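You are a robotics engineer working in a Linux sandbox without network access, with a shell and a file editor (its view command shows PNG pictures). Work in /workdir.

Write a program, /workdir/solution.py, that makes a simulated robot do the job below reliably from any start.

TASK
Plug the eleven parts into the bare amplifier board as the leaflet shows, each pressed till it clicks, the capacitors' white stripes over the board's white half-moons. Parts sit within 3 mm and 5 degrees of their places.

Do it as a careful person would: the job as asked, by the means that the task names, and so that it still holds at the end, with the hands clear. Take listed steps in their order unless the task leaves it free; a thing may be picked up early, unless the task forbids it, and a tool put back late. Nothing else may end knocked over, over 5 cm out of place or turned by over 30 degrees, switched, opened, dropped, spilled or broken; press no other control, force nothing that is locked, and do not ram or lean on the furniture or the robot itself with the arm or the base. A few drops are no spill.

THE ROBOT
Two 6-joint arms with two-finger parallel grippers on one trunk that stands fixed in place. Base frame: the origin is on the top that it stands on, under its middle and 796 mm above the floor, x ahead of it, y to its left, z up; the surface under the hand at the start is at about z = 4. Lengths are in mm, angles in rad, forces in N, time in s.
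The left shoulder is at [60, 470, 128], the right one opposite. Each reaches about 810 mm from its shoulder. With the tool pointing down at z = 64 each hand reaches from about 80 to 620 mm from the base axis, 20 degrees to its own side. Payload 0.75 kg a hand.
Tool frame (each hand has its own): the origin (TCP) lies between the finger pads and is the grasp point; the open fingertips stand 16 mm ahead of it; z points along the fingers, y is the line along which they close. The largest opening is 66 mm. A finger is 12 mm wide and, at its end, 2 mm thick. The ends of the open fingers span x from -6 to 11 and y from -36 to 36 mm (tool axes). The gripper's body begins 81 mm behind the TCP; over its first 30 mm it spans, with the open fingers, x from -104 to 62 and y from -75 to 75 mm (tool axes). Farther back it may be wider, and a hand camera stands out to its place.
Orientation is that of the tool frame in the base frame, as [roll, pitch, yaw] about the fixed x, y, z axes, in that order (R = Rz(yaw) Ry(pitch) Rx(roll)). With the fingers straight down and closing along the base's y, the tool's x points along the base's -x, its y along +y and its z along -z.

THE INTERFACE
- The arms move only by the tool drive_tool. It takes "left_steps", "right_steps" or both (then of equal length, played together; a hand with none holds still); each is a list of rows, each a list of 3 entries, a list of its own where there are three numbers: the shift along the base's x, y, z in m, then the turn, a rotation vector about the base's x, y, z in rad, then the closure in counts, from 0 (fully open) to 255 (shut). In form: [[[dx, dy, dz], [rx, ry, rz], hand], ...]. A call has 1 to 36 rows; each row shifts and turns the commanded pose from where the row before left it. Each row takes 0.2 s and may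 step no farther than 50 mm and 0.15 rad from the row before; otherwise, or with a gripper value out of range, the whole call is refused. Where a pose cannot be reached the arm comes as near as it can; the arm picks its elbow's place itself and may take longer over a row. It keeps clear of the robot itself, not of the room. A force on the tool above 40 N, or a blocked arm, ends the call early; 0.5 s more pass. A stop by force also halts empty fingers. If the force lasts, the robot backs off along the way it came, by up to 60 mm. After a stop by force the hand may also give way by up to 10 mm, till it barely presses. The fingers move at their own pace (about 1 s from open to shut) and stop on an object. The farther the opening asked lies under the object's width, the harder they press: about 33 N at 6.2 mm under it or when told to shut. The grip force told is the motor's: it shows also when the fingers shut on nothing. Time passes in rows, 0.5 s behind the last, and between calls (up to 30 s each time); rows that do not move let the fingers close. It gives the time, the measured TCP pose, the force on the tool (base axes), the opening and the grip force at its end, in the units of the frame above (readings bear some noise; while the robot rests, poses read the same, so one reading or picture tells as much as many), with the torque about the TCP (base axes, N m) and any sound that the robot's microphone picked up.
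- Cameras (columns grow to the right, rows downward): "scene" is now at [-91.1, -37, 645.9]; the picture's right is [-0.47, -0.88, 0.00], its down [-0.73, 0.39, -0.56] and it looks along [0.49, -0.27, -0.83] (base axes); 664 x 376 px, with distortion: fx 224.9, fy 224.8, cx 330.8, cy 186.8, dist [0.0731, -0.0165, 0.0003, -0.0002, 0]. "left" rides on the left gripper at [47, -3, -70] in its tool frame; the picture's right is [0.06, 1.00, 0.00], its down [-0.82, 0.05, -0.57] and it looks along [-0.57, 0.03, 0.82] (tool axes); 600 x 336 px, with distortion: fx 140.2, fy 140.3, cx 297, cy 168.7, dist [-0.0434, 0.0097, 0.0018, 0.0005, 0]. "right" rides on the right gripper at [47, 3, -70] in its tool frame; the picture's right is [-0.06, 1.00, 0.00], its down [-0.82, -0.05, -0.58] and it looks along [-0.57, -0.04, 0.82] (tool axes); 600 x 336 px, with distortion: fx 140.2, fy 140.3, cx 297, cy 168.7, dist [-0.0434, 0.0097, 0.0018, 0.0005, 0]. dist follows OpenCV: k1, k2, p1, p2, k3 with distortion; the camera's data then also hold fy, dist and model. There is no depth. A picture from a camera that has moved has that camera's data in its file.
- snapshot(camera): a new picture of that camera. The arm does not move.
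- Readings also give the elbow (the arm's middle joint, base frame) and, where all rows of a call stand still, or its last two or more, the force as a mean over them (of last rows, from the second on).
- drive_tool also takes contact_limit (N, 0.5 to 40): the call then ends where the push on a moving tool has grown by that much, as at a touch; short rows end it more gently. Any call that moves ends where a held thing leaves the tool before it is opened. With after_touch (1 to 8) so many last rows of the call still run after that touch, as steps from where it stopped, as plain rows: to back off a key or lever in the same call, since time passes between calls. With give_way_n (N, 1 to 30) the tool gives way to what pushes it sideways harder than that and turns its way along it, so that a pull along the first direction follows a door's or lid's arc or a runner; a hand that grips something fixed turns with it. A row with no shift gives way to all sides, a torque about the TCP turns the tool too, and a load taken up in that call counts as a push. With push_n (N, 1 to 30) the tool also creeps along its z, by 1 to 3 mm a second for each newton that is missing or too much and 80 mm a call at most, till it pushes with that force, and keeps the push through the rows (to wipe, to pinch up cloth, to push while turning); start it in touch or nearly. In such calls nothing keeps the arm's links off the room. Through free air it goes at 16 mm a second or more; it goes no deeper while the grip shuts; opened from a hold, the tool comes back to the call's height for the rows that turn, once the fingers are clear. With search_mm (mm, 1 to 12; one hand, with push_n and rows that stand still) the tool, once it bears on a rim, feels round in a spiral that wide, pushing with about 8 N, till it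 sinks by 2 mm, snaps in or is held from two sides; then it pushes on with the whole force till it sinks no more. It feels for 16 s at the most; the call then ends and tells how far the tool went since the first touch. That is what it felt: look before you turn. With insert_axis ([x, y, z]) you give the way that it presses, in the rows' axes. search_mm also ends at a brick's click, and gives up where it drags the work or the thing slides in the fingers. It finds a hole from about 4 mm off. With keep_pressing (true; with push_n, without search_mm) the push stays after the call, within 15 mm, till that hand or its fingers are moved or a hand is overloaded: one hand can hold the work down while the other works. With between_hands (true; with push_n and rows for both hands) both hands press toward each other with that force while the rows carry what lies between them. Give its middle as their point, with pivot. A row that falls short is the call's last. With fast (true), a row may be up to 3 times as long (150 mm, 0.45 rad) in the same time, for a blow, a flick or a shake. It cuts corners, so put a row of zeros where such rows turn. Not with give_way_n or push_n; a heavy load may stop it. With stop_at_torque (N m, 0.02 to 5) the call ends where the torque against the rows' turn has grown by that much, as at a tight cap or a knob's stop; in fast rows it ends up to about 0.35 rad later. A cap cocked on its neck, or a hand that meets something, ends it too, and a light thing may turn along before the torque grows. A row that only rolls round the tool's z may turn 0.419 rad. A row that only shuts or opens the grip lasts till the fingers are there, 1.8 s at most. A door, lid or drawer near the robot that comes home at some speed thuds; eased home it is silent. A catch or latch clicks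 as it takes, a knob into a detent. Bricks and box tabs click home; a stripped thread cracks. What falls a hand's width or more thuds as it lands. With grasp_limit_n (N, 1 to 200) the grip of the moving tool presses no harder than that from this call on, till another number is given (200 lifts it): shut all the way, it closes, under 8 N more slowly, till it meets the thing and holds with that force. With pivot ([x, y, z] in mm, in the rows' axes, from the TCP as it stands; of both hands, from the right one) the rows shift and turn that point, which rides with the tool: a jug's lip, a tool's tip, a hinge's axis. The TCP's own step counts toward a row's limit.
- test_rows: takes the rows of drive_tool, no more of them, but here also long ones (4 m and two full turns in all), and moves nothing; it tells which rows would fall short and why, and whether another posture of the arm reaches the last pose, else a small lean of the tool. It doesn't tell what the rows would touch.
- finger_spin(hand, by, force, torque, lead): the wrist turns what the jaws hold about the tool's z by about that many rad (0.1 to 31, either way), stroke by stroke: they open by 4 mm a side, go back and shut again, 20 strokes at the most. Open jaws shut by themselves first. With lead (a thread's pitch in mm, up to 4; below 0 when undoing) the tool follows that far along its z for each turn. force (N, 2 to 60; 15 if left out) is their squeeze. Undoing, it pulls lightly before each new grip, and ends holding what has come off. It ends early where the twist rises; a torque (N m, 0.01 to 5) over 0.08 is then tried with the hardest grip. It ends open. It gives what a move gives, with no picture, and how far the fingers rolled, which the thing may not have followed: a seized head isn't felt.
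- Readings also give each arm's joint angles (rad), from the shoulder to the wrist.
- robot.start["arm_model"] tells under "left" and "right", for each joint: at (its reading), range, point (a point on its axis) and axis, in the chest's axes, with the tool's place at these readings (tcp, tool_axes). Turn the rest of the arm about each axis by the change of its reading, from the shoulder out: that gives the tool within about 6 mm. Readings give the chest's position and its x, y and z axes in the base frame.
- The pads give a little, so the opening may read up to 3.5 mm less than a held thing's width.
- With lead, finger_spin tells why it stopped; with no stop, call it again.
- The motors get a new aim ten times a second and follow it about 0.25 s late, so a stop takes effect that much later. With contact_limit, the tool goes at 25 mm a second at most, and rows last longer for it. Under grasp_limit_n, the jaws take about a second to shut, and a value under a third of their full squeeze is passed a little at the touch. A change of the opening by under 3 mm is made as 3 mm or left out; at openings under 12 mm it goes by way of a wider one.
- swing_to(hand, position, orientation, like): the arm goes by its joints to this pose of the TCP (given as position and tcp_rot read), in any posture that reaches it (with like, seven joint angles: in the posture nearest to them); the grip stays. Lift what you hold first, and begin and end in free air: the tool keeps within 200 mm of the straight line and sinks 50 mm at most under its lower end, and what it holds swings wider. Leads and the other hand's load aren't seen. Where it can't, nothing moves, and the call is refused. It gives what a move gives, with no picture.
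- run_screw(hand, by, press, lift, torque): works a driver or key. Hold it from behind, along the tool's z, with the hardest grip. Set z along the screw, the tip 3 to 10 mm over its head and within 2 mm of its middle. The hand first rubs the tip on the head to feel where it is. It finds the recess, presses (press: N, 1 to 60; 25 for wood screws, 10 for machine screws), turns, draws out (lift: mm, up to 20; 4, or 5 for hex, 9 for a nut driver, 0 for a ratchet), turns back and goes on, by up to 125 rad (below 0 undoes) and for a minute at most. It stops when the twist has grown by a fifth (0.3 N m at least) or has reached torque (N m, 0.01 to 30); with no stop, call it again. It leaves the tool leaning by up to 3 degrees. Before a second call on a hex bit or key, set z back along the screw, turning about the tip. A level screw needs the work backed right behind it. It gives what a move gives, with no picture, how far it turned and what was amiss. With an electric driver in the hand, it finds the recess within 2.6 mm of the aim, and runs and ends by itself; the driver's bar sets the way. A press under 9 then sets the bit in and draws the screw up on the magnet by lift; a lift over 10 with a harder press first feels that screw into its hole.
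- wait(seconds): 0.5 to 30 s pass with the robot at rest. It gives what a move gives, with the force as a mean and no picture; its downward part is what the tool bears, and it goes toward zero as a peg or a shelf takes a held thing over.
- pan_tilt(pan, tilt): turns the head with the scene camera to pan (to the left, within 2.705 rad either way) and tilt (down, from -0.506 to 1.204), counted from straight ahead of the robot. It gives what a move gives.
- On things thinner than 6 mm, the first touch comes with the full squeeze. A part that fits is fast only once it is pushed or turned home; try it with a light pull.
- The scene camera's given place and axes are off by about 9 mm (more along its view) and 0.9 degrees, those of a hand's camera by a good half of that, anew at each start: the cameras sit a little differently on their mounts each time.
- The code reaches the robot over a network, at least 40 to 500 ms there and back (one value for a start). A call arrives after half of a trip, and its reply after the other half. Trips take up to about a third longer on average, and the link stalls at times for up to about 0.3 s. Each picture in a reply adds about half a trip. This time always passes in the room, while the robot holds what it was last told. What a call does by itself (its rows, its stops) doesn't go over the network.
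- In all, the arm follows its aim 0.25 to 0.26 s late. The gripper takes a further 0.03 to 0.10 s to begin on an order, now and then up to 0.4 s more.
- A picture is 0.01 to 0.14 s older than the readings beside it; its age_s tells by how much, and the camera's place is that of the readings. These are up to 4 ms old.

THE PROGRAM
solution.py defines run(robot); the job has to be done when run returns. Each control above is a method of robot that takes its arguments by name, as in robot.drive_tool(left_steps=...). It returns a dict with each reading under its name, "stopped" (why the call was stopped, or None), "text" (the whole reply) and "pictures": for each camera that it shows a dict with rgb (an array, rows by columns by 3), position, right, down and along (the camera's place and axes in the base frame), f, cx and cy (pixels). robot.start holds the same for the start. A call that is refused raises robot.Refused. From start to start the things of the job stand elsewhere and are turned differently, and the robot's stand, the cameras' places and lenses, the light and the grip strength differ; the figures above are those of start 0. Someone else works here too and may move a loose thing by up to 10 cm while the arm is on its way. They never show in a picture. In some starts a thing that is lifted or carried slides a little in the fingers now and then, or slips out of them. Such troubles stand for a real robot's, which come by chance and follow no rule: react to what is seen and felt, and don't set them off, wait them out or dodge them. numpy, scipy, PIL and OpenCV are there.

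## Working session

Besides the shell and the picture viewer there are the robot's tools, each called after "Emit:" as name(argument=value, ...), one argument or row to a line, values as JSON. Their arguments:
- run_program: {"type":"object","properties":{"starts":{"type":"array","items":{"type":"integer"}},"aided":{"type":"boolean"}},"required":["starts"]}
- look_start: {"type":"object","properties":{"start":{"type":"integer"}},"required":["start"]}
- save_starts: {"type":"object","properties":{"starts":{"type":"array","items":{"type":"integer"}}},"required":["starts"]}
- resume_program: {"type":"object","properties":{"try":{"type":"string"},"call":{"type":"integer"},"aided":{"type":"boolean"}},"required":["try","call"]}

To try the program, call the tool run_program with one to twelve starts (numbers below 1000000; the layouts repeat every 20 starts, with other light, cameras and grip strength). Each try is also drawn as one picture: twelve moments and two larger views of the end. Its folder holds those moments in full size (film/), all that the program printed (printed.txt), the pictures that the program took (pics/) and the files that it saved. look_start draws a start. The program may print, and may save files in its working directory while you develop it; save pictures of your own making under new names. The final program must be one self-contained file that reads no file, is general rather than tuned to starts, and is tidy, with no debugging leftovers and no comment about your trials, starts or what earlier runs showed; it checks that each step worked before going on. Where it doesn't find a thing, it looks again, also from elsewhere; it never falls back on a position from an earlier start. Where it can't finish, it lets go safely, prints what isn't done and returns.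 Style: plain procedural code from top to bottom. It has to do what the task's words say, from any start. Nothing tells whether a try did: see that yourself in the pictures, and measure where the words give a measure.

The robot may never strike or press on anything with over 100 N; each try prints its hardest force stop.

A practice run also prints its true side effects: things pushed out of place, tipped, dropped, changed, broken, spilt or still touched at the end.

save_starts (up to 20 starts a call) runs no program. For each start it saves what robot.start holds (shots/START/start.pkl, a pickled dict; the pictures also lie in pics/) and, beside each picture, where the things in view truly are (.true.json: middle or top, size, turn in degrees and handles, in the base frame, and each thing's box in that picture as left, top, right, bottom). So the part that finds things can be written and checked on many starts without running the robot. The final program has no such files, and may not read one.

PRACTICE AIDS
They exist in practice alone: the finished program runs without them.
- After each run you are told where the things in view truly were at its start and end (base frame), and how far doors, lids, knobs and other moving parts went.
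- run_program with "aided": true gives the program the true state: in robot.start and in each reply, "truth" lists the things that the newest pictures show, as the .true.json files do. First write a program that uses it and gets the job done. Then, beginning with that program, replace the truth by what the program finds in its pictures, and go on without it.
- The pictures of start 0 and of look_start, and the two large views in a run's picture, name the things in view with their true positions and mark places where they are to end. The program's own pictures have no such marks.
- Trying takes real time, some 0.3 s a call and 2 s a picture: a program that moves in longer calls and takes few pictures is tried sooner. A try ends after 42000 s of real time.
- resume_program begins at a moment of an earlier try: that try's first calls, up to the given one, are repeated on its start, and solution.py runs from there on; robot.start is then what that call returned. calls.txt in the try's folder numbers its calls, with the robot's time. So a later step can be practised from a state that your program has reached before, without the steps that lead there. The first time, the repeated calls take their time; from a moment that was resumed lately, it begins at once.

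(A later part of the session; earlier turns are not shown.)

```bash
cd /workdir && cat src/65_handle.py src/70_main.py
```

```text
# ---------------------------------------------------------------- taking parts

def holding(hand):
    return ARM[hand]['held'] is not None


def roomy_opening(part, tool, width):
    """The widest opening, up to well over a part's width, that leaves the fingers clear at a pose."""
    heights = widened(height_map(part), 3)
    return width + next((room for room in (16, 11) if headroom(heights, tool, finger_points(width + room)) > 1), GRIP_ROOM)


def clamped(form, in_hand):
    """Where the fingers have a part once they have shut on it."""
    if abs(in_hand[1, 2]) > 0.7:
        ends = apply(in_hand, form['hull'])[:, 1]
        return shift(y=-(ends.min() + ends.max()) / 2) @ in_hand
    across = in_hand[1, :3] * (1, 1, 0)
    if not form['round']:
        across *= abs(across) == abs(across).max()
    square = pose(turn=np.cross(in_hand[:3, :3] @ across / np.linalg.norm(across), (0, 1, 0)))
    in_hand = shift(*CONTACT) @ square @ shift(*-CONTACT) @ in_hand
    in_hand[1, 3] = 0
    return in_hand


def measure_grip(hand, view, leaning=False):
    """Corrects the held part's pose in the fingers from a picture.

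    One picture tells its height and lean poorly. So the height stays as it was where the part last bore on something,
    and the lean changes only where that is asked for and fits plainly better.
    """
    part = ARM[hand]['held']
    form, frame = part['shape'], turn('y', np.degrees(np.arctan2(part['plumb'][0], part['plumb'][2])))
    prior = inverse(frame) @ clamped(form, part['in hand'])
    close = dict(view, camera=inverse(frame) @ ARM[hand]['eye'])
    pieces = [patch(close, apply(prior, form['middle']), np.linalg.norm(form['size']) / 2 + 14, shade=0.35)]
    rolling = np.r_[0, 0, 0, abs(prior[:3, 2]) * 0.1 * (form['kind'] in STRIPED and not part['straight'])]
    pivot = apply(inverse(frame), CONTACT)

    def best_fit(xs, leans, spreads):
        starts = [pose(pivot + (x, 0, 0), (0, lean, 0)) @ shift(*-pivot) @ prior for x, lean in itertools.product(xs, leans)]
        starts.sort(key=lambda start: compare(pieces[0], form, start, 0.7)[0] @ (-1, 1, 0))
        fits = [match(pieces, form, prior, rolling + spreads, (1, 0.5, 0.5, 0, 0), start, 0.2) for start in starts[:2]]
        placed, verdict = max(fits, key=lambda entry: entry[1] @ (1, -1, 0))
        return placed, verdict[1] / max(verdict[2], 1)

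    placed, misfit = best_fit((-4, -2, 0, 2, 4), [0], (2, 0.2, 0.02, 0.002, 0.001, 0.002))
    if leaning:
        leant, less = best_fit((-3, 0, 3), (-0.2, 0, 0.2), (3, 0.2, 0.02, 0.002, 0.15, 0.002))
        if less < 0.8 * misfit and difference(form, placed, leant)[1] > 0.07:
            placed = leant
    part['in hand'] = frame @ placed


def settle(hand, goal, height, depth=0.0):
    """Lowers the tool to a pose, again with a corrected aim while it misses; tells whether it got near.

    With a depth it aims so far under the pose, to set something down.
    """
    correction, part = np.zeros(3), ARM[hand]['held']
    for gain in (0.7, 0.5, 0.4, 0.3):
        if not lower(hand, shift(*correction) @ goal, height, depth) or ARM[hand]['held'] is not part:
            return False
        miss = apply(tool_pose(hand), CONTACT) - apply(goal, CONTACT)
        if np.hypot(*miss[:2]) < 1.5 and (depth or abs(miss[2]) < 1.5):
            break
        correction -= gain * np.clip(miss, -3, 3) * (1, 1, not depth)
    return np.linalg.norm(miss) < 3 + depth


def approach(part, hand, goal):
    """Brings the open fingers round a part, by way of two looks at it; tells whether they got there."""
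    form, fingers = part['shape'], finger_points(ARM[hand]['opening'])
    clear = max(apply(part['pose'], form['hull'])[:, 2].max() - apply(goal, fingers)[:, 2].min(),
                -headroom(widened(height_map(), 3), goal, fingers))
    if not travel(hand, over(hand, goal, clear + 20)):
        return False
    for height in (clear + 6, None):
        before = part['pose'] @ shift(*form['middle'])
        if not refit(part, [look(hand)]):
            return False
        yaw = twist(part['pose'] @ inverse(before))[5]
        goal = pose(middle_of(part), (0, 0, yaw)) @ shift(*-before[:3, 3]) @ goal
        if height is not None:
            follow(hand, line(hand, shift(z=height) @ goal), 12)
    return settle(hand, goal, clear + 1)


def pick(part, hand, grasp, width):
    """Takes a part by a grasp and lifts it; tells whether the hand holds it."""
    form = part['shape']
    call_up(hand)
    set_opening(hand, roomy_opening(part, part['pose'] @ grasp, width))
    if approach(part, hand, part['pose'] @ grasp):
        placed, stands = part['pose'], [stand for stand in WORLD['stands'] if lies_on(stand, middle_of(part))]
        part['straight'] = part['straight'] and upright(placed) and len(stands) > 0
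        if part['straight'] and form['round']:
            placed = placed @ turn('z', (heading(inverse(placed) @ stands[0]['pose']) + 90) % 180 - 90)
        set_opening(hand, 0)
        if abs(ARM[hand]['opening'] + PAD_GIVE - width) < (3.5 if abs(grasp[2, 1]) > 0.7 else 1.7):
            part.update({'in hand': clamped(form, inverse(tool_pose(hand)) @ placed), 'plumb': tool_pose(hand)[2, :3],
                         'pose': None, 'site': None, 'failed': [], 'inspected': False})
            ARM[hand]['held'] = part
            rise(hand)
            return holding(hand)
        set_opening(hand, max(width, ARM[hand]['opening']) + GRIP_ROOM)
    part['failed'].append((hand, grasp))
    part['sure'] = False
    rise(hand)
    return False


# ---------------------------------------------------------------- placing parts

POKES = 7
POKE_FORCE = 10
# Pins that stick at the mouth of their holes get these pushes, each with a twist in degrees.
WRIGGLES = ((14, 0), (15, 2), (15, -2), (16, 4), (16, -4), (17, 6.5), (17, -6.5), (21, 0))
PRESS_FORCES = (16, 21, 26, 30, 34, 42)


def let_go(hand):
    """Opens the fingers without a load on them, and lifts the hand clear."""
    part = ARM[hand]['held']
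    bear(hand, CONTACT, 0)
    part['pose'], ARM[hand]['held'] = tool_pose(hand) @ part['in hand'], None
    width = ARM[hand]['opening'] + PAD_GIVE
    set_opening(hand, min(roomy_opening(part, tool_pose(hand), width), width + 11))
    rise(hand)


def set_aside(hand):
    """Lays the held part on a free spot of the table, whichever way it is held."""
    part = ARM[hand]['held']
    for spot in sorted(table_spots(widened(height_map(), 12)), key=lambda spot: -spot[1] * SIDE[hand]):
        goal = shift(*spot) @ DOWN
        goal[2, 3] += spot[2] - apply(goal, hand_points(hand))[:, 2].min()
        if holding(hand) and travel(hand, over(hand, goal, 20)):
            lower(hand, goal, 3, 4)
            break
    if holding(hand):
        let_go(hand)
    part.update(sure=False, straight=False)


def tool_at(hand, place, offset=np.eye(4)):
    return place_pose(place) @ offset @ inverse(ARM[hand]['held']['in hand'])


def clearance(hand, place):
    """The height of the held part's pins over the top of a place."""
    return apply(tool_pose(hand) @ ARM[hand]['held']['in hand'], (0, 0, -PIN_LENGTH))[2] - place_pose(place)[2, 3]


def sight(hand, place, reach):
    """Measures the grip and the place in a new picture; tells whether the place was found."""
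    view = look(hand)
    measure_grip(hand, view)
    if place['kind'] == 'board':
        return track_board(view, reach)
    return place['kind'] == 'table' or track_stand(place['stand'], view, place_pose(place)[:3, 3])


def hover(hand, place):
    return travel(hand, over(hand, tool_at(hand, place), 30)) and holding(hand)


def push(hand, place, force, twisted=0.0):
    """Pushes the held part down; gives how far it sank."""
    part, before = ARM[hand]['held'], clearance(hand, place)
    bear(hand, part['in hand'][:3, 3], force, twisted)
    return before - clearance(hand, place) if holding(hand) else 0.0


def poke(hand, place, offset, height=2.5):
    """Sets the held part's pins down at an offset (x, y and yaw) from a place. Gives the offset at which they came down."""
    part = ARM[hand]['held']
    lower(hand, tool_at(hand, place, pose((*offset[:2], PIN_LENGTH), (0, 0, offset[2]))), height, 1)
    landed = inverse(place_pose(place)) @ tool_pose(hand) @ part['in hand']
    if holding(hand):
        push(hand, place, POKE_FORCE)
    return np.r_[apply(landed, (0, 0, -PIN_LENGTH))[:2], np.radians(heading(landed))]


def chances(form, place, misses, softness):
    """How likely the pins are to go in where they miss their place by so much in x, y and yaw."""
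    across = abs(misses[..., 0]) + abs(misses[..., 2]) * form['tips'][1, 1]
    distance = np.hypot(across, misses[..., 1]) if place['kind'] == 'board' else across - 0.4
    return 0.45 - 0.45 * np.tanh((distance - 0.9) / softness)


def touch_off(hand, place):
    """Sets the pins down beside their place, which tells how far they stand out of the hand. Gives the miss, or None.

    A height that is far from the one expected is tried again on the other side.
    """
    part, heights = ARM[hand]['held'], widened(height_map(), 1.5)
    points = np.r_[finger_points(ARM[hand]['opening']), apply(part['in hand'], part['shape']['body'])]
    reach, touches = 4.2 if place['kind'] == 'board' else 5.5, []
    for aside in sorted((reach, -reach), key=lambda x: -headroom(heights, tool_at(hand, place, shift(x)), points)):
        miss = poke(hand, place, (aside, 0, 0), 4) - (aside, 0, 0)
        for _ in range(3):
            if not holding(hand) or clearance(hand, place) > -1.3 or push(hand, place, POKE_FORCE) < 0.7:
                break
        if not holding(hand):
            return None
        touches.append((clearance(hand, place), miss, tool_pose(hand)))
        if abs(touches[-1][0]) < 2.2:
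            break
    excess, miss, tool = min(touches, key=lambda touch: abs(touch[0]))
    if not -5.5 < excess < 14:
        return None
    part.update({'in hand': inverse(tool) @ shift(z=-excess) @ tool @ part['in hand'], 'plumb': tool[2, :3]})
    return miss


def wriggle(hand, place, rim):
    """Works pins that have caught their holes further in; tells whether they went in."""
    snaps, angle = WORLD['snaps'], 0
    for force, twisted in WRIGGLES:
        sank, angle = push(hand, place, force, twisted - angle), twisted
        while holding(hand) and WORLD['snaps'] == snaps and sank > 0.5 and clearance(hand, place) > rim - 2.8:
            sank = push(hand, place, force)
        if not holding(hand) or clearance(hand, place) < rim - 2.8:
            break
    return holding(hand) and clearance(hand, place) < rim - 2.2


def feel_in(hand, place):
    """Pokes the held part's pins at their holes or slot till they sink in; tells whether they did.

    Each poke goes where the holes most likely are, given the spots at which the pins have met the rim.
    """
    part, snaps, on_board = ARM[hand]['held'], WORLD['snaps'], place['kind'] == 'board'
    miss = touch_off(hand, place)
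    if miss is None or WORLD['snaps'] > snaps:
        return WORLD['snaps'] > snaps
    sight(hand, place, 3)
    rims, correction = [0.0], -0.5 * miss
    spreads = 0.5 if on_board else 1.2, 0.5, 0.04 if part['shape']['round'] and not part['straight'] else 0.01
    spots = np.random.default_rng(0).standard_t(3, (1500, 3)) * spreads
    weights = np.ones(len(spots))
    for _ in range(POKES):
        target = spots[np.argmax(chances(part['shape'], place, spots[:300, None] - spots, 0.7) @ weights)]
        landed = poke(hand, place, target + correction)
        if not holding(hand):
            return False
        sunk = np.median(rims) - clearance(hand, place)
        if sunk > (2.8 if on_board else 1.6) or (on_board and sunk > 0.55 and wriggle(hand, place, np.median(rims))):
            return True
        if not holding(hand):
            return False
        rims += [clearance(hand, place)] * (sunk < 0.55)
        weights *= 1 - chances(part['shape'], place, landed - spots, 0.3) * (1 if sunk < 0.55 else 0.5)
        correction += (target - landed) * max(1 / (len(rims) + 1), 0.2)
    return False


def press(hand, point, forces, lowest):
    """Pushes a point of the tool down till there is a click, harder each time that it stalls, but not under a level."""
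    snaps = WORLD['snaps']
    for force in forces:
        for _ in range(4):
            before = apply(tool_pose(hand), point)[2]
            if WORLD['snaps'] > snaps or before < lowest or not bear(hand, point, force):
                return
            if before - apply(tool_pose(hand), point)[2] < 0.6:
                break


def put(hand, place):
    """Brings the held part to a place and lets go of it there; tells whether that was done."""
    part, snaps, pops = ARM[hand]['held'], WORLD['snaps'], WORLD['pops']
    on_board, standing = place['kind'] == 'board', place['kind'] in ('board', 'slot')
    if not hover(hand, place):
        return False
    if not sight(hand, place, 12) and not (on_board and locate_board(hand) and holding(hand) and hover(hand, place)):
        WORLD['stale'] = True
        return False
    down = feel_in(hand, place) if standing else settle(hand, tool_at(hand, place), 3, 4)
    if down and standing and WORLD['snaps'] == snaps:
        press(hand, part['in hand'][:3, 3], PRESS_FORCES[:4] if on_board else [7], place_pose(place)[2, 3] - 1.5)
    if not (down and holding(hand)):
        rise(hand)
        if holding(hand):
            measure_grip(hand, look(hand), standing)
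        return False
    let_go(hand)
    part.update(site=place.get('site'), fast=WORLD['snaps'] - snaps > WORLD['pops'] - pops, sure=standing)
    if on_board:
        part['pose'] = place_pose(place)
    elif standing:
        part['sure'] = refit(part, [look(hand)])
    return True


def press_on_top(part):
    """Presses a part that stands in its holes with the fingertips; tells whether it clicked.

    Where the fingertips meet nothing, the part counts as lost.
    """
    hand, top, snaps = 'right', shift(z=part['shape']['size'][2]), WORLD['snaps']
    tools = np.array([attitude(yaw, pitch) @ shift(*-TIP) for yaw, pitch in itertools.product(range(-180, 180, 30), (0, -12, 12))])
    goals = part['pose'] @ top @ tools
    tool = tools[np.argmin(awkwardness(hand, goals) + crowding(goals, np.zeros(len(goals)), clearance_maps(part)) + 10 * goals[:, 2, 2])]
    call_up(hand)
    set_opening(hand, 4)
    if not travel(hand, over(hand, part['pose'] @ top @ tool, 25)):
        return False
    track_board(look(hand), 12)
    seated = part['pose'] @ top
    settle(hand, shift(z=7) @ seated @ tool, 3)
    for level in (3.5, 1, -1.5, -4):
        follow(hand, line(hand, shift(z=level) @ seated @ tool), 4.5)
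        height = apply(tool_pose(hand), TIP)[2] - seated[2, 3]
        if height > level + 1.3:
            break
    if -2.5 < height < 8:
        press(hand, TIP, PRESS_FORCES, seated[2, 3] - 2.5)
    else:
        part.update(pose=None, site=None, fast=False)
        WORLD['stale'] = True
    rise(hand)
    return WORLD['snaps'] > snaps


# ---------------------------------------------------------------- the job

# The parts that are easiest to make out come first, so that they are not taken for others.
KINDS = ('terminal', 'terminal', 'relay', 'relay', 'transformer', 'film capacitor', 'choke', 'blue capacitor',
         'tall capacitor', 'tall capacitor', 'cooler')
TRIES = 12


def start_up(robot):
    """Parks both arms out of the scene camera's way."""
    WORLD.clear()
    WORLD.update(robot=robot, stands=[], snaps=0, pops=0, rounds=0, stale=False)
    WORLD['parts'] = [{'shape': SHAPES[kind], 'pose': None, 'site': None, 'fast': False, 'straight': True, 'inspected': False,
                       'failed': []} for kind in KINDS]
    for hand in HANDS:
        ARM[hand] = {'errors': np.zeros(len(ARM_ERRORS)), 'eye': CAMERA_MOUNTS[hand], 'tint': np.ones(3, np.float32),
                     'closure': 0, 'held': None, 'sides': np.zeros(6), 'drift': DRIFT_LIMIT}
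    read(robot.start)
    for hand in HANDS:
        ARM[hand]['aim'] = ARM[hand]['joints'].copy()
        swing(hand, backward(hand, parking_pose(hand)))


def explore():
    """Calibrates the arms and finds everything on the bench; tells whether that worked."""
    rough = WORLD['board'] = WORLD['bench'] = find_board()
    if rough is None:
        return False
    sightings, views = [], []
    for hand in ('right', 'left'):
        WORLD['leaflet'] = WORLD['bench'] @ shift(LEAFLET_FOOT - 10, 0, MAT_TOP)
        WORLD['heights'] = bench_map([])
        call_up(hand)
        taken = calibrate_hand(hand, sightings, rough)
        if taken is None:
            return False
        taken += survey(hand)
        ARM[hand]['tint'] = tint(taken)
        views += taken
    take_stock([place_view(view) for view in views])
    return True


def choose(site):
    """The part to take for a site and the plan for it, or None. A part that lies on the board comes first."""
    loose = [part for part in WORLD['parts'] if part['shape']['kind'] == SITES[site][0] and not part['fast']]
    for part in loose:
        if part['pose'] is not None and not (part['sure'] and (upright(part['pose']) or part['inspected'])):
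            inspect(part)
    choices = [(part, plan(part, site)) for part in loose if part['pose'] is not None]
    return min((choice for choice in choices if np.isfinite(choice[1]['cost'])), default=None,
               key=lambda choice: choice[1]['cost'] - 10 * lies_on(fixtures()[0], middle_of(choice[0])))


def deliver(hand, places):
    """Puts the held part down at the best place that will take it."""
    part = ARM[hand]['held']
    measure_grip(hand, look(hand))
    for _ in range(4):
        place = destination(hand, part, places)
        if place is None or put(hand, place) or not holding(hand):
            break
        for other in places:
            other['remaining'] += 0.6 * (np.linalg.norm(place_pose(other)[:3, 3] - place_pose(place)[:3, 3]) < 10)
    if holding(hand):
        set_aside(hand)


def fill(site):
    """Plugs a part into a site; tells whether it clicked in."""
    searches = 0
    for _ in range(TRIES):
        if WORLD['stale']:
            look_round()
        choice = choose(site)
        if choice is None:
            searches += 1
            if searches > 3:
                break
            WORLD['stale'] = True
            continue
        part, way = choice
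        if pick(part, way['hand'], way['grasp'], way['width']):
            deliver(way['hand'], way['places'])
            if part['site'] == site and not part['fast']:
                part['fast'] = press_on_top(part) or (part['site'] == site and press_on_top(part))
            if part['fast']:
                return True
    return False


def press_again():
    """Presses the plugged parts, the latest first, for as long as one that was heard to come out has not clicked again."""
    plugged = sorted((part for part in WORLD['parts'] if part['fast']), key=lambda part: -part['site'])
    for part in plugged:
        if WORLD['snaps'] - WORLD['pops'] < sum(other['fast'] for other in plugged):
            press_on_top(part)


def open_sites():
    return [site for site in range(len(SITES)) if not any(part['fast'] and part['site'] == site for part in WORLD['parts'])]


def free_hands():
    """Lays down what the hands hold and takes them up into free air."""
    for hand in HANDS:
        rise(hand)
        if holding(hand):
            set_aside(hand)
    WORLD['stale'] = True


def run(robot):
    start_up(robot)
    if not explore():
        print('Not done: the board was not made out, so no part is plugged in.')
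        return
    for _ in range(2):
        for site in open_sites():
            try:
                fill(site)
                press_again()
            except (robot.Refused, ValueError, cv2.error) as trouble:
                print('Broke off at a', SITES[site][0], '-', trouble)
                free_hands()
    for hand in HANDS:
        park(hand)
    if open_sites():
        print('Not done. Not plugged in:', ', '.join(SITES[site][0] for site in open_sites()))
```

```bash
cd /workdir && cat src/10_base.py src/20_move.py
```

```text
"""Plugs the eleven parts into the amplifier board, in the order of the leaflet.

Lengths are in mm, poses are 4x4 matrices, and the world frame is the robot's base frame.
"""
import heapq
import itertools

import cv2
import numpy as np
from scipy.ndimage import map_coordinates
from scipy.spatial import ConvexHull
from scipy.spatial.transform import Rotation

HANDS = ('left', 'right')
ARM = {'left': {}, 'right': {}}
WORLD = {}


# ---------------------------------------------------------------- geometry

def pose(position=(0, 0, 0), turn=(0, 0, 0)):
    """The pose with this position and rotation vector."""
    matrix = np.eye(4)
    matrix[:3, :3] = cv2.Rodrigues(np.array(turn, float))[0]
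    matrix[:3, 3] = position
    return matrix


def shift(x=0.0, y=0.0, z=0.0):
    matrix = np.eye(4)
    matrix[:3, 3] = x, y, z
    return matrix


def turn(axis, degrees):
    return pose(turn=np.eye(3)['xyz'.index(axis)] * np.radians(degrees))


def inverse(matrix):
    result = np.eye(4)
    result[:3, :3] = matrix[:3, :3].T
    result[:3, 3] = -matrix[:3, :3].T @ matrix[:3, 3]
    return result


def twist(matrix):
    """Position and rotation vector of a pose."""
    return np.r_[matrix[:3, 3], Rotation.from_matrix(matrix[:3, :3]).as_rotvec()]


def nudge(values):
    return pose(values[:3], values[3:6])


def apply(matrix, points):
    return np.asarray(points, float) @ matrix[:3, :3].T + matrix[:3, 3]


def blend(first, second, share):
    """The pose this share of the way from the first to the second."""
    return first @ nudge(twist(inverse(first) @ second) * share)


def heading(matrix):
    return np.degrees(np.arctan2(matrix[1, 0], matrix[0, 0]))


def corners(xs, ys, zs):
    return np.array(list(itertools.product(xs, ys, zs)), float)


def fit(residuals, start, rounds):
    """Gauss-Newton on unknowns that are scaled to about one."""
    values = np.array(start, float)
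    for _ in range(rounds):
        misfit = residuals(values)
        slopes = np.array([residuals(values + step) - misfit for step in np.eye(len(values)) * 1e-3]).T * 1e3
        weights = 1 / np.sqrt(1 + (misfit / 3) ** 2)
        values -= np.linalg.lstsq(slopes * weights[:, None], misfit * weights, rcond=None)[0]
    return values


# ---------------------------------------------------------------- the arms' kinematics

SIDE = {'left': 1, 'right': -1}
DOWN = turn('y', 180)
JOINT_AXES = (2, 1, 1, 2, 1, 2)
LINKS = np.array([[0, 0, 0], [0, 0, 0], [59.55, 0, 300], [0, 0, 200], [0, 0, 100], [0, 0, 95]])
TOOL_LENGTH = 104.7
JOINT_LOW = np.array([-2.9, -1.7, 0.42, -2.9, 0.2, -2.9])
JOINT_HIGH = np.array([2.9, 1.15, 2.9, 2.9, 2.12, 2.9])
# How far each joint stays behind its aim by friction (unloaded, and more by load), and how far it droops by load.
JOINT_PLAY = np.array([[1.9, 3, 4, 2.5, 3, 3.2], [0, 11.5, 4.5, 0, 0, 0]]) / 1000
JOINT_DROOP = np.array([0, 21.5, 8, 7, 5, 0]) / 1000
JOINT_STIFFNESS = np.array([200, 270, 227, 200, 200, 200]) * 1000  # N mm a rad
# Expected size of an arm's errors: joint zeros, shoulder pose, finger pose, and sag of the two wrist joints.
ARM_ERRORS = np.r_[[0.025] * 6, [2.0] * 3, [0.005] * 3, [0.7] * 3, [0.005] * 3, [0.004] * 2]


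def shoulder(hand):
    return shift(60, 470 * SIDE[hand], 128)


def forward(hand, joints):
    """The tool's pose as the motors read it."""
    matrix = shoulder(hand)
    for link, axis, angle in zip(LINKS, JOINT_AXES, joints):
        step = shift(*link)
        a, b = (axis + 1) % 3, (axis + 2) % 3
        step[a, a] = step[b, b] = np.cos(angle)
        step[b, a] = np.sin(angle)
        step[a, b] = -step[b, a]
        matrix = matrix @ step
    return matrix @ shift(z=TOOL_LENGTH)


def backward(hand, poses):
    """The joint angles (elbow up) for one pose or an array of poses; NaN out of reach."""
    wrist = poses[..., :3, 3] - (LINKS[5, 2] + TOOL_LENGTH) * poses[..., :3, 2] - shoulder(hand)[:3, 3]
    upper, lower = np.linalg.norm(LINKS[2]), LINKS[3, 2] + LINKS[4, 2]
    kink = np.arctan2(LINKS[2, 0], LINKS[2, 2])
    span = np.linalg.norm(wrist, axis=-1)
    span = np.where((span < upper + lower) & (span > 50), span, np.nan)
    waist = np.arctan2(wrist[..., 1], wrist[..., 0])
    lift = np.arccos(wrist[..., 2] / span) - np.arccos((upper**2 + span**2 - lower**2) / (2 * upper * span)) - kink
    elbow = np.arccos((span**2 - upper**2 - lower**2) / (2 * upper * lower)) + kink
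    cw, sw, cp, sp = np.cos(waist), np.sin(waist), np.cos(lift + elbow), np.sin(lift + elbow)
    forearm = np.stack([np.stack([cw * cp, sw * cp, -sp], -1), np.stack([-sw, cw, 0 * sw], -1),
                        np.stack([cw * sp, sw * sp, cp], -1)], -2)
    m = forearm @ poses[..., :3, :3]
    return np.stack([waist, lift, elbow, np.arctan2(m[..., 1, 2], m[..., 0, 2]),
                     np.arccos(np.clip(m[..., 2, 2], -1, 1)), np.arctan2(m[..., 2, 1], -m[..., 2, 0])], -1)


def loads(joints):
    """The pull of the arm's weight on each joint, up to about one."""
    lift, pitch, roll, bend = joints[..., 1], joints[..., 1] + joints[..., 2], joints[..., 3], joints[..., 4]
    elbow = np.sin(pitch) + 0.35 * (np.sin(pitch) * np.cos(bend) + np.cos(pitch) * np.cos(roll) * np.sin(bend))
    forearm = -np.sin(pitch) * np.sin(roll) * np.sin(bend)
    wrist = np.sin(pitch) * np.cos(roll) * np.cos(bend) + np.cos(pitch) * np.sin(bend)
    return np.stack([0 * lift, 0.7 * np.sin(lift + 0.2) + elbow / 2, elbow, forearm, wrist, 0 * lift], -1)


def sag(joints, errors):
    """How far the joints truly stand from their readings."""
    return errors[:6] + loads(joints) * [0, 0, 0, errors[18], errors[19], 0]


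def mounting(hand, errors):
    return shoulder(hand) @ nudge(errors[6:12]) @ inverse(shoulder(hand))


def tool_pose(hand, joints=None, errors=None):
    """Where the fingers truly are."""
    joints = ARM[hand]['joints'] if joints is None else joints
    errors = ARM[hand]['errors'] if errors is None else errors
    return mounting(hand, errors) @ forward(hand, joints + sag(joints, errors)) @ nudge(errors[12:18])


def joints_for(hand, poses):
    """The readings at which the fingers truly have these poses."""
    errors = ARM[hand]['errors']
    joints = backward(hand, inverse(mounting(hand, errors)) @ poses @ inverse(nudge(errors[12:18])))
    return joints - sag(joints, errors)


def reachable(joints, margin=0.0):
    return np.all((joints > JOINT_LOW + margin) & (joints < JOINT_HIGH - margin), axis=-1)


# ---------------------------------------------------------------- the gripper's shape

TIP = np.array([3.4, 0, 16])
WIDEST = 66.0
# Sections through one finger: z, x from and to, and y from and to (counted from half the opening).
FINGER = np.array([[16, -1.4, 8.2, 0, 2.1], [-22, -15.4, 16.1, 4, 18.3], [-45, -24, 26, 6.3, 29], [-60, -30, 27, 7, 33]])
# Boxes round the rail, the mount on the far side, the camera and the wrist.
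GRIPPER_BOXES = (((-32, 32), (-77, 77), (-110, -78)), ((-106, -30), (-27, 27), (-135, -100)),
                 ((34, 65), (-16, 16), (-94, -63)), ((-40, 40), (-42, 42), (-230, -110)))


def finger_section(section, opening, side):
    z, x0, x1, y0, y1 = section
    return corners((x0, x1), (side * (opening / 2 + y0), side * (opening / 2 + y1)), [z])


def finger_points(opening):
    """Points on the surface of both fingers."""
    points = []
    for z in (16, 13, 10, 6, 1, -5, -13, -22, -33, -45, -60):
        x0, x1, y0, y1 = (np.interp(-z, -FINGER[:, 0], FINGER[:, k]) for k in range(1, 5))
        ys = opening / 2 + np.array([y0, y1])
        points.append(corners(np.linspace(x0, x1, 3 if z > 0 else 4), np.r_[ys, -ys], [z]))
    return np.concatenate(points)


def body_points():
    grids = [[np.linspace(low, high, 2 + int((high - low) / step)) for (low, high), step in zip(box, (20, 20, 70))]
             for box in GRIPPER_BOXES]
    return np.concatenate([corners(*grid) for grid in grids])


BODY_POINTS = body_points()


# ---------------------------------------------------------------- moving

DRIFT_LIMIT = 6  # moving calls after which the motors' aim is set anew


def listen(reply):
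    """Counts the clicks of parts that go home and of parts that come out."""
    for sound in ('snap', 'pop'):
        WORLD[sound + 's'] += sound in str(reply.get('heard'))
    return reply


def read(reply):
    """Takes over the readings of a reply."""
    for hand in HANDS:
        matrix = pose(reply[hand + '_position'], Rotation.from_euler('xyz', reply[hand + '_tcp_rot']).as_rotvec())
        ARM[hand].update(joints=backward(hand, matrix), opening=reply[hand + '_opening'])
    return listen(reply)


def swing(hand, aim):
    """Sends the motors' aim straight to these joint angles, which also undoes the drift that rows leave in it."""
    goal, mirror, robot = forward(hand, aim), -SIDE[hand], WORLD['robot']
    like = np.insert(aim * [mirror, 1, 1, mirror, 1, mirror], 2, 0)
    try:
        reply = read(robot.swing_to(hand=hand, position=goal[:3, 3].tolist(), like=like.tolist(),
                                    orientation=Rotation.from_matrix(goal[:3, :3]).as_euler('xyz').tolist()))
    except robot.Refused:
        return
    ARM[hand].update(aim=aim, sides=np.zeros(6), drift=0)
    take_note(hand, reply)


def take_note(hand, reply):
    """Notes where a move was stopped, and where the held part was lost on the way."""
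    arm = ARM[hand]
    if reply['stopped']:
        arm.update(aim=arm['joints'].copy(), sides=np.zeros(6), drift=DRIFT_LIMIT)
    if arm['held'] is not None and (arm['opening'] < 7 or 'left the tool' in str(reply['stopped'])):
        arm['held'], WORLD['stale'] = None, True


def drive(hand, aims, speed=40.0, rest=1):
    """Sends the motors' aim through these joint angles, at so many mm a row, and rests for some rows.

    Like the moves that build on it, it tells whether it ran to its end.
    """
    arm = ARM[hand]
    rows, last = [], forward(hand, arm['aim'])
    for aim in (aim for aim in aims if np.isfinite(aim).all()):
        change = aim - arm['aim']
        length = np.linalg.norm(forward(hand, aim)[:3, 3] - last[:3, 3])
        count = int(max(length / speed, np.linalg.norm(change) / min(0.12, speed / 200))) + 1
        while True:
            poses = [last] + [forward(hand, arm['aim'] + change * (k + 1) / count) for k in range(count)]
            steps = [(b[:3, 3] - a[:3, 3], twist(b @ inverse(a))[3:]) for a, b in zip(poses, poses[1:])]
            if all(np.linalg.norm(move) < 49 and np.linalg.norm(spin) < 0.147 for move, spin in steps):
                break
            count += 1
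        rows += [[(move / 1000).tolist(), spin.tolist(), arm['closure']] for move, spin in steps]
        arm['aim'], last = aim, poses[-1]
    arm['drift'] += len(rows) > 0
    rows += [[[0, 0, 0], [0, 0, 0], arm['closure']]] * rest
    for first in range(0, len(rows), 36):
        reply = read(WORLD['robot'].drive_tool(**{hand + '_steps': rows[first:first + 36]}))
        take_note(hand, reply)
        if reply['stopped']:
            return False
    return True


def play(joints):
    return JOINT_PLAY[0] + JOINT_PLAY[1] * abs(loads(joints))


def motor_aim(joints, sides):
    """The aim at which the joints come to rest at these angles, when they turn to these sides."""
    return joints - JOINT_DROOP * loads(joints) + sides * play(joints)


def follow(hand, path, speed=40.0, rest=1):
    """Takes the joints through a path."""
    arm = ARM[hand]
    aims, last = [], arm['joints']
    for joints in filter(reachable, path):
        sides = np.where(abs(joints - last) > 0.0004, np.sign(joints - last), arm['sides'])
        if speed < 30 and np.any(sides != arm['sides']):
            aims.append(motor_aim(last, sides))
        aims.append(motor_aim(joints, sides))
        arm['sides'], last = sides, joints
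    return drive(hand, aims, speed, rest)


def line(hand, goal, start=None):
    """Joint angles along the straight way to a pose."""
    start = tool_pose(hand) if start is None else start
    step = twist(inverse(start) @ goal)
    count = int(max(np.linalg.norm(step[:3]) / 20, np.linalg.norm(step[3:]) / 0.1)) + 1
    return joints_for(hand, np.array([blend(start, goal, (k + 1) / count) for k in range(count)]))


def lower(hand, goal, height, depth):
    """Takes the tool to a height over a pose, and lowers it through that pose to a depth under it.

    Each joint is first turned back past its play, so that it comes from the same side every time.
    """
    if tool_pose(hand)[2, 3] > goal[2, 3] + height + 10:
        follow(hand, line(hand, shift(z=height + 4) @ goal), 10, rest=0)
    high, near, deep = joints_for(hand, np.array([shift(z=z) @ goal for z in (height + 2, height, -depth)]))
    sides = ARM[hand]['sides'] = np.where(deep > near - 0.0002, 1, -1)
    back = motor_aim(high - 0.003 * sides, -sides)
    return drive(hand, [back, back, motor_aim(near, sides), motor_aim(deep, sides)], 4.5)


def bear(hand, point, force, twisted=0.0):
    """Has a point of the tool push straight down with a force, twisted about the vertical by so many degrees.

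    With no force the joints go slack where they are.
    """
    tool, joints = tool_pose(hand), ARM[hand]['joints']
    spot = apply(tool, point)
    if twisted:
        joints = joints + joints_for(hand, shift(*spot) @ turn('z', twisted) @ shift(*-spot) @ tool) - joints_for(hand, tool)
    heights = np.array([apply(tool_pose(hand, joints + step), point)[2] for step in np.eye(7, 6) * 1e-4])
    wind = force * (heights[6] - heights[:6]) * 1e4 / JOINT_STIFFNESS
    sides = ARM[hand]['sides'] = np.clip(wind / play(joints), -1, 1)
    return drive(hand, [motor_aim(joints, sides) + wind], 6)


def set_opening(hand, opening):
    ARM[hand]['closure'] = int(round(np.clip(255 * (1 - opening / WIDEST), 0, 255)))
    return drive(hand, [])


# ---------------------------------------------------------------- keeping clear

CELL = 1.5
MAP_ORIGIN = np.array([0.0, -660.0])
MAP_SHAPE = (440, 880)


def cells(points):
    return (np.asarray(points)[..., :2] - MAP_ORIGIN) / CELL


def raise_map(heights, points):
    """Enters a convex thing into a height map."""
    outline = cv2.convexHull(np.round(cells(points)[:, ::-1] * 16).astype(np.int32))
    mask = cv2.fillConvexPoly(np.zeros(MAP_SHAPE, np.uint8), outline, 1, shift=4) > 0
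    heights[mask] = np.maximum(heights[mask], points[:, 2].max())


def headroom(heights, poses, points):
    """The least height of the points over the map, for one pose or an array of poses."""
    world = (poses[..., :3, :3] @ points.T + poses[..., :3, 3:]).astype(np.float32)
    rows = np.clip((world[..., 0, :] - MAP_ORIGIN[0]) / CELL + 0.5, 0, MAP_SHAPE[0] - 1).astype(int)
    columns = np.clip((world[..., 1, :] - MAP_ORIGIN[1]) / CELL + 0.5, 0, MAP_SHAPE[1] - 1).astype(int)
    return (world[..., 2, :] - heights[rows, columns]).min(-1)


def widened(heights, margin):
    size = 2 * int(round(abs(margin) / CELL)) + 1
    return (cv2.dilate if margin > 0 else cv2.erode)(heights, cv2.getStructuringElement(cv2.MORPH_ELLIPSE, (size, size)))


def hand_points(hand):
    """Points on the gripper and on what it holds."""
    points = [finger_points(ARM[hand]['opening']), BODY_POINTS]
    part = ARM[hand]['held']
    if part is not None:
        points.append(apply(part['in hand'], part['shape']['hull']))
    return np.concatenate(points)


def route(hand, goal):
    """A path of joint angles to a pose that keeps well above everything, or None."""
    heights, points = widened(height_map(), 10), hand_points(hand)
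    start, best = tool_pose(hand), None
    for lift, back in ((0, 0), (25, 0), (50, 0), (80, 0), (50, 50), (80, 50), (80, 110), (130, 110)):
        level = min(start[2, 3], goal[2, 3]) + lift
        raised = [shift(-back, 0, max(0, level - end[2, 3])) @ end for end in (start, goal)]
        stops = [joints_for(hand, end) for end in raised]
        if not reachable(np.array(stops)).all():
            continue
        count = int(np.abs(stops[1] - stops[0]).max() / 0.04) + 2
        between = np.array([tool_pose(hand, joints) for joints in np.linspace(*stops, count)])
        room = headroom(heights, between, points).min()
        path = list(line(hand, raised[0])) if np.abs(raised[0] - start).max() > 1 else []
        path += [stops[1]] + (list(line(hand, goal, raised[1])) if np.abs(raised[1] - goal).max() > 1 else [])
        if np.isfinite(path).all() and (best is None or room > best[0]):
            best = room, path
            if room > 12:
                break
    return best[1] if best is not None and best[0] > 4 else None


def travel(hand, goal):
    """Goes to a pose through free air, by way of the parking pose if need be; tells whether it got there."""
    path = route(hand, goal)
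    if path is None and not np.array_equal(goal, parking_pose(hand)) and park(hand):
        path = route(hand, goal)
    if path is None or not follow(hand, path, rest=2):
        return False
    if ARM[hand]['drift'] >= DRIFT_LIMIT or abs(ARM[hand]['joints'] - path[-1]).max() > 0.03:
        swing(hand, ARM[hand]['aim'])
    return True


def over(hand, goal, least):
    """The pose over a goal, by so many mm at least, at which the hand is clear of everything."""
    needed = 14 - headroom(widened(height_map(), 10), goal, hand_points(hand))
    options = [shift(z=height) @ goal for height in np.linspace(max(needed, least), least, 5)]
    return next((option for option in options if reachable(joints_for(hand, option), 0.02)), options[-1])


def rise(hand, least=20.0):
    """Takes a hand straight up into free air."""
    follow(hand, line(hand, over(hand, tool_pose(hand), least)), 12)


def parking_pose(hand):
    return shift(210, 350 * SIDE[hand], 230) @ DOWN


def park(hand):
    return travel(hand, parking_pose(hand))
```

```bash
cd /workdir && cat exp5.py devlog.py; cat ps.sh pk.sh tv.sh tw.sh; ls runs | tail -30
```

```text
def kind(k): return [p for p in WORLD['parts'] if p['shape']['kind']==k and p['pose'] is not None and upright(p['pose']) and not p['fast']]
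def job(robot):
    start_up(robot); assert explore()
    rng=np.random.default_rng(int(abs(robot.start['right_position'][0]*10+robot.start['left_position'][1]*77)))
    h='right'
    # caps with yaw errors
    for k,site in (('tall capacitor',9),('blue capacitor',6),('tall capacitor',10)):
        ps=sorted(kind(k),key=lambda p:p['pose'][1,3])
        if not ps: continue
        part=ps[0]; way=plan(part,site)
        if way['hand']!=h or not pick(part,h,way['grasp'],way['width']): continue
        measure_grip(h,look(h)); place=destination(h,part,way['places'])
        if site==9 and place['kind']=='board':
            hover(h,place); sight(h,place,12); miss=touch_off(h,place); sight(h,place,3); off=np.r_[-0.5*miss[:2],0]
            for a in (0,3,-3,6,-6,1.5,-1.5):
                off[2]=np.radians(a); landed=poke(h,place,off); z1=clearance(h,place); push(h,place,POKE_FORCE)
                now=inverse(place_pose(place))@tool_pose(h)@part['in hand']
                note('SWEEP',a,landed.round(2),'z %.1f %.1f'%(z1,clearance(h,place)),'now',apply(now,(0,0,-6))[:2].round(1),round(heading(now),1))
                off[:2]+=0.3*((apply(now,(0,0,-6))[:2] if z1<-.6 else 0)-landed[:2])
                if clearance(h,place)<-2.8: break
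            rise(h); look(h); note('TRUTH held',truth(part,tool_pose(h)@part['in hand']),'believed',brief(tool_pose(h)@part['in hand']))
        err=rng.choice([0,3,-3,6,-6]); note('INJECT',k,err); part['in hand']=part['in hand']@turn('z',err)
        deliver(h,way['places'])
        if part['site']==site and not part['fast']: part['fast']=press_on_top(part)
        note('RESULT',k,err,part['fast'])
    part=kind('choke')[0]
    for az in rng.permutation([157.5,180,90,135,-22.5,0])[:5]:
        grasp=turn('z',az+180)@shift(0,0,9.5)@DOWN@shift(*-CONTACT)
        if not np.isfinite(awkwardness(h,(part['pose']@grasp)[None])[0]): continue
        if not pick(part,h,grasp,16.0): continue
        look(h); note('CHOKE held az',az,truth(part,tool_pose(h)@part['in hand']),'believed',brief(tool_pose(h)@part['in hand']))
        stand=min(WORLD['stands'],key=lambda s:s['pose'][1,3])
        put(h,{'kind':'slot','stand':stand,'local':shift(30,0),'cost':0,'remaining':0})
        look(h); note('CHOKE down',truth(part,part['pose']),'believed',brief(part['pose']),'stand',brief(stand['pose']))


import pickle, time, traceback, sys as _sys
CAP = 800
DEV = {'clock': 0, 'n': 0, 'depth': 0}
class Logged:
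    def __init__(s,robot):
        s.r=robot; s.start=robot.start; s.Refused=robot.Refused; s.f=open('log.pkl','wb')
    def __getattr__(s,n):
        def call(**k):
            o=getattr(s.r,n)(**k); DEV['n']+=1; DEV['clock']=o.get('clock',DEV['clock']); DEV['last']=o
            pickle.dump((n,k,dict(o)),s.f); s.f.flush()
            h='left' if 'left_steps' in k else 'right'
            if DEV['clock']>CAP: raise KeyboardInterrupt
            if o.get('stopped') or o.get('heard'): note('   !!',h,o.get('heard'),str(o.get('stopped'))[:110],o.get('the %s tool went since the first touch'%h,''))
            elif 'search_mm' in k: note('   !! search ended',o.get('the %s tool went since the first touch'%h,''))
            return o
        return call
def note(*a):
    with open('trace.txt','a') as f: print('%3d %6.1f'%(DEV['n'],DEV['clock']),' '*DEV['depth'],*a,file=f)
def brief(x):
    if isinstance(x,np.ndarray) and x.shape==(4,4): return 'T%s/%d/%d'%(x[:3,3].round(1),np.degrees(np.arccos(np.clip(x[2,2],-1,1))),heading(x))
    if isinstance(x,np.ndarray): return str(x.round(2)) if x.size<8 else 'arr'
    if isinstance(x,dict):
        if 'site' in x and 'shape' in x: return x['shape']['kind'][:5]+'@'+(brief(x['pose']) if x['pose'] is not None else 'None')+('' if x.get('sure') else '?')
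        if 'remaining' in x: return x['kind']+brief(place_pose(x))
        if 'grasp' in x: return 'plan(%.2f %s w%.0f)'%(x['cost'],x['hand'],x['width'])
        if 'text' in x: return ''
        return 'view' if 'rgb' in x else 'dict'
    if isinstance(x,(list,tuple)): return '['+' '.join(brief(y) for y in x[:3])+']' if len(x)<4 else '[%d]'%len(x)
    if isinstance(x,(float,np.floating)): return '%.2f'%x
    return str(x)
def snap_state(tag):
    def slim(d): return {k:v for k,v in d.items() if k not in ('robot','rays','heights')}
    pickle.dump((tag,DEV['n'],{h:slim(ARM[h]) for h in HANDS},slim(WORLD),WORLD['heights'].astype(np.float16) if tag in('fill',) else None),DEV['states']); DEV['states'].flush()
def wrap(name,pre=False,extra=None,state=False):
    f=globals()[name]
    def g(*a,**k):
        if state: snap_state(name)
        if pre: note('>',name,*map(brief,a))
        before=extra(None,*a) if extra else None
        DEV['depth']+=1
        try: r=f(*a,**k)
        except Exception:
            if name=='fill': note(traceback.format_exc())
            raise
        finally: DEV['depth']-=1
        note('<' if pre else '-',name,*(map(brief,a) if not pre else ()),'=',brief(r),extra([before],*a) if extra else '')
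        return r
    globals()[name]=g
def delta(a,b): t=twist(b@inverse(a)); return '%s %s'%((b[:3,3]-a[:3,3]).round(1),np.degrees(t[3:]).round(1))
WORDS={'terminal':'terminal','relay':'relay','film capacitor':'film','choke':'choke','blue capacitor':'short blue','tall capacitor':'tall','cooler':'cooling','transformer':'transformer'}
def truth(part,T):
    try:
        tr=DEV['last'].get('truth')
        if not tr: return ''
        things=tr if isinstance(tr,list) else tr['things']
        for t in things:
            if 'bare amp' in t['name']: DEV['off']=np.array(t['centre'])+(0,0,9)-WORLD['board'][:3,3]
        mid=apply(T,(0,0,(part['shape']['size'][2]-6)/2))+DEV.get('off',0)
        c=[t for t in things if WORDS[part['shape']['kind']] in t['name']]
        if not c: return 'TR none'
        t=min(c,key=lambda t:np.linalg.norm(np.array(t['centre'])-mid))
        return 'TR d%s yaw %.0f (%.0f) tilt %s/%.0f'%((np.array(t['centre'])-mid).round(1),(t['yaw']+90-heading(T)+90)%180-90,t['yaw'],t['tilt'],np.degrees(np.arccos(np.clip(T[2,2],-1,1))))
    except Exception as e: return 'TRERR '+repr(e)+str(tr)[:200]
def x_grip(b,h,*a):
    p=ARM[h]['held']
    return p['in hand'].copy() if b is None else delta(b[0],p['in hand'])+' op %.1f '%ARM[h]['opening']+DEV.get('verdict','')+' '+truth(p,tool_pose(h)@p['in hand'])
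def x_refit(b,p,*a): return p['pose'].copy() if b is None else (delta(b[0],p['pose']) +truth(p,p['pose']) if p['pose'] is not None else '')+DEV.get('verdict','')
def x_board(b,*a): return WORLD['board'].copy() if b is None else delta(b[0],WORLD['board'])
def x_stand(b,s,*a): return s['pose'].copy() if b is None else delta(b[0],s['pose'])
def x_tool(b,h,point,*a):
    if b is None: return apply(tool_pose(h),point)
    return 'moved %s F %s yaw %.1f'%((apply(tool_pose(h),point)-b[0]).round(1),DEV['last'][h+'_force'],heading(tool_pose(h)))
def x_poke(b,h,place,off,*a):
    if b is None: return ARM[h]['held']
    T=tool_pose(h); Pl=place_pose(place); tx=(inverse(Pl)@T)[:2,0]
    return 'z %.1f F %s toolx %s'%((T@b[0]['in hand'])[2,3]-Pl[2,3],DEV['last'][h+'_force'],tx.round(1))
_lower=lower
def lower(h,goal,height,depth):
    r=_lower(h,goal,height,depth)
    if depth!=1 or ARM[h]['held'] is None: note('  lower miss',(apply(tool_pose(h),CONTACT)-apply(goal,CONTACT)).round(1),DEV['last'][h+'_force'])
    return r
def x_open(b,h,*a): return '' if b is None else 'op %.1f'%ARM[h]['opening']
def x_part(b,p,*a): return '' if b is None else brief(p)+' merit %.2f'%p.get('merit',0)
def x_stock(b,*a): return '' if b is None else ''.join('\n           '+brief(p)+' %.2f'%p.get('merit',0) for p in WORLD['parts'] if not p['fast'])
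_match=match
def match(*a,**k):
    r=_match(*a,**k); v=r[1]; DEV['verdict0']=DEV.get('verdict',''); DEV['verdict']=' g%.2f m%.2f n%d'%(v[0]/max(v[2],1),v[1]/max(v[2],1),v[2]); return r
_travel=travel
def travel(hand,goal,*a):
    r=_travel(hand,goal,*a)
    if not r: note('   travel failed',hand,brief(goal))
    return r
wrap('fill',True,state=True); wrap('pick',True,state=True); wrap('put',True,state=True); wrap('press_on_top',True); wrap('look_round',True,state=True); wrap('inspect',False,x_part,True); wrap('set_aside',True)
wrap('measure_grip',extra=x_grip,state=True); wrap('refit',extra=x_refit,state=True); wrap('track_board',extra=x_board,state=True); wrap('track_stand',extra=x_stand,state=True)
wrap('bear',extra=x_tool); wrap('wriggle'); wrap('poke',extra=x_poke); wrap('plan'); wrap('take_stock',extra=x_stock,state=True); wrap('set_opening',extra=x_open);  wrap('locate_board')
job=run
def run(robot):
    np.set_printoptions(precision=2,suppress=True,linewidth=200)
    DEV['states']=open('states.pkl','wb'); t=time.process_time()
    try: job(Logged(robot))
    except KeyboardInterrupt: print('cap')
    except Exception: note(traceback.format_exc()); print(traceback.format_exc()[-300:])
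    note('cpu',time.process_time()-t); print('fast',sum(p['fast'] for p in WORLD['parts']),int(DEV['clock']))
#!/bin/bash
# ps.sh RUN : one line per pick
grep -E "> pick|< pick = False|> put|poke|bear .* (16|21|26|30|34|42) =|snap|pop|press_on_top|> look_round|> set_aside|stopped|Error|travel failed" runs/$1/trace.txt | awk '
/> pick/{split($5,a,"@"); k=a[1]; h="?"; if($0~/ left /)h="l"; if($0~/ right /)h="r"; match($0,/\]\/[0-9]+\//); printf "\n%s %ds %s%s/%s", $1,$2,k,substr($0,RSTART+1,RLENGTH-2),h; next}
/< pick = False/{printf " MISS"; next}
/> put/{printf " >%s:", substr($6,1,2); next}
/> press_on_top/{printf " TOP:"; next}
/> look_round/{printf " LOOK"; next}
/> set_aside/{printf " ASIDE"; next}
/travel failed/{printf " tf"; next}
/stopped/{printf " STOP"; next}
/Error/{printf " ERR"; next}
/poke/{match($0,/ z [-0-9.]+/); z=substr($0,RSTART+3,RLENGTH-3); printf " %s", z; next}
/bear/{match($0,/\] [0-9]+ =/); F=substr($0,RSTART+2,RLENGTH-4); printf " B%s", F; next}
/snap/{printf " SNAP"} /pop/{printf " POP"}'; echo
#!/bin/bash
# pk.sh RUN FROM TO : pokes and grip changes
awk -v a=$2 -v b=$3 '($1+0>=a && $1+0<=b && $1 ~ /^[0-9]+$/)' runs/$1/trace.txt | grep -E "> pick|> put|poke|measure_grip|track_stand|lower miss|bear|refit|snap" | sed -E 's/ +/ /g; s/\[ /[/g; s/ \]/]/g; s/([0-9])\. /\1 /g; s/([0-9])\.\]/\1]/g; s/-0 /0 /g; s/-0\]/0]/g; s/^[0-9]+ [0-9.]+ (- )?//; s/poke.* = \[([^]]*)\] z ([-0-9.]+) F \[[^,]*,[^,]*, ([-0-9]+).*toolx (.*)/p(\1)\2\/\3/; s/measure_grip .* None (\[[^]]*\]) (\[[^]]*\]).*/g\1\2/; s/track_stand.* (True|False) (\[[^]]*\]).*/st\1\2/; s/lower miss (\[[^]]*\]).*/m\1/; s/bear .*\] ([0-9]+) = .*moved (\[[^]]*\]) F (.*)/B\1\2/; s/refit.*(True|False) (\[[^]]*\]) (\[[^]]*\]).*/r\2\3/; s/^> /\n> /; s/ ?!! .*snap.*/SNAP/' | tr '\n' ' ' | sed 's/ > /\n>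 /g'; echo
#!/bin/bash
# compact trace: tv.sh RUN FROM TO
awk -v a=$2 -v b=$3 '($1+0>=a && $1+0<=b && $1 ~ /^[0-9]+$/)' runs/$1/trace.txt | grep -vE "\[1[0-9]\] 0.60|set_opening|locate_board|< fill|- plan|bear .* 0 =" | sed -E 's/ +/ /g; s/\[ /[/g; s/ \]/]/g; s/view = None //; s/toolx.*//; s/(poke [a-z]+) [a-z]+T[^]]*\]\/[-0-9]+\/[-0-9]+/\1/; s/dict view \[[^]]*\]//; s/-0\. /0 /g; s/0\. /0 /g' | cut -c1-150
#!/bin/bash
./tv.sh $1 $2 $3 | grep -v "track_board view [0-9]* = True \[[-]*0[.0-9]* [-]*0[.0-9]* " | grep -v "refit.*True \[[-]*0[.0-9]* [-]*0[.0-9]* " | grep -v "< pick = True\|< put = True" | awk '/poke/{n++; if(n>3) next} !/poke|measure|track/{n=0} {print}' | sed -E 's/ op [0-9.]+ (g[-0-9.]+ m[0-9.]+ n[0-9]+) .*/ \1/; s/\[view\] = //; s/^([0-9]+) [0-9.]+/\1/; s/(inspect) .* = None /\1 /' | cut -c1-112
008_start40
008_start43
009_start12
009_start22
010_start12
010_start22
011_start41
011_start42
011_start44
011_start46
011_start47
011_start52
012_start60
012_start61
012_start62
012_start63
012_start65
012_start67
012_start68
012_start72
012_start73
012_start77
013_start81
013_start82
013_start83
013_start86
013_start87
013_start88
013_start92
013_start97
```

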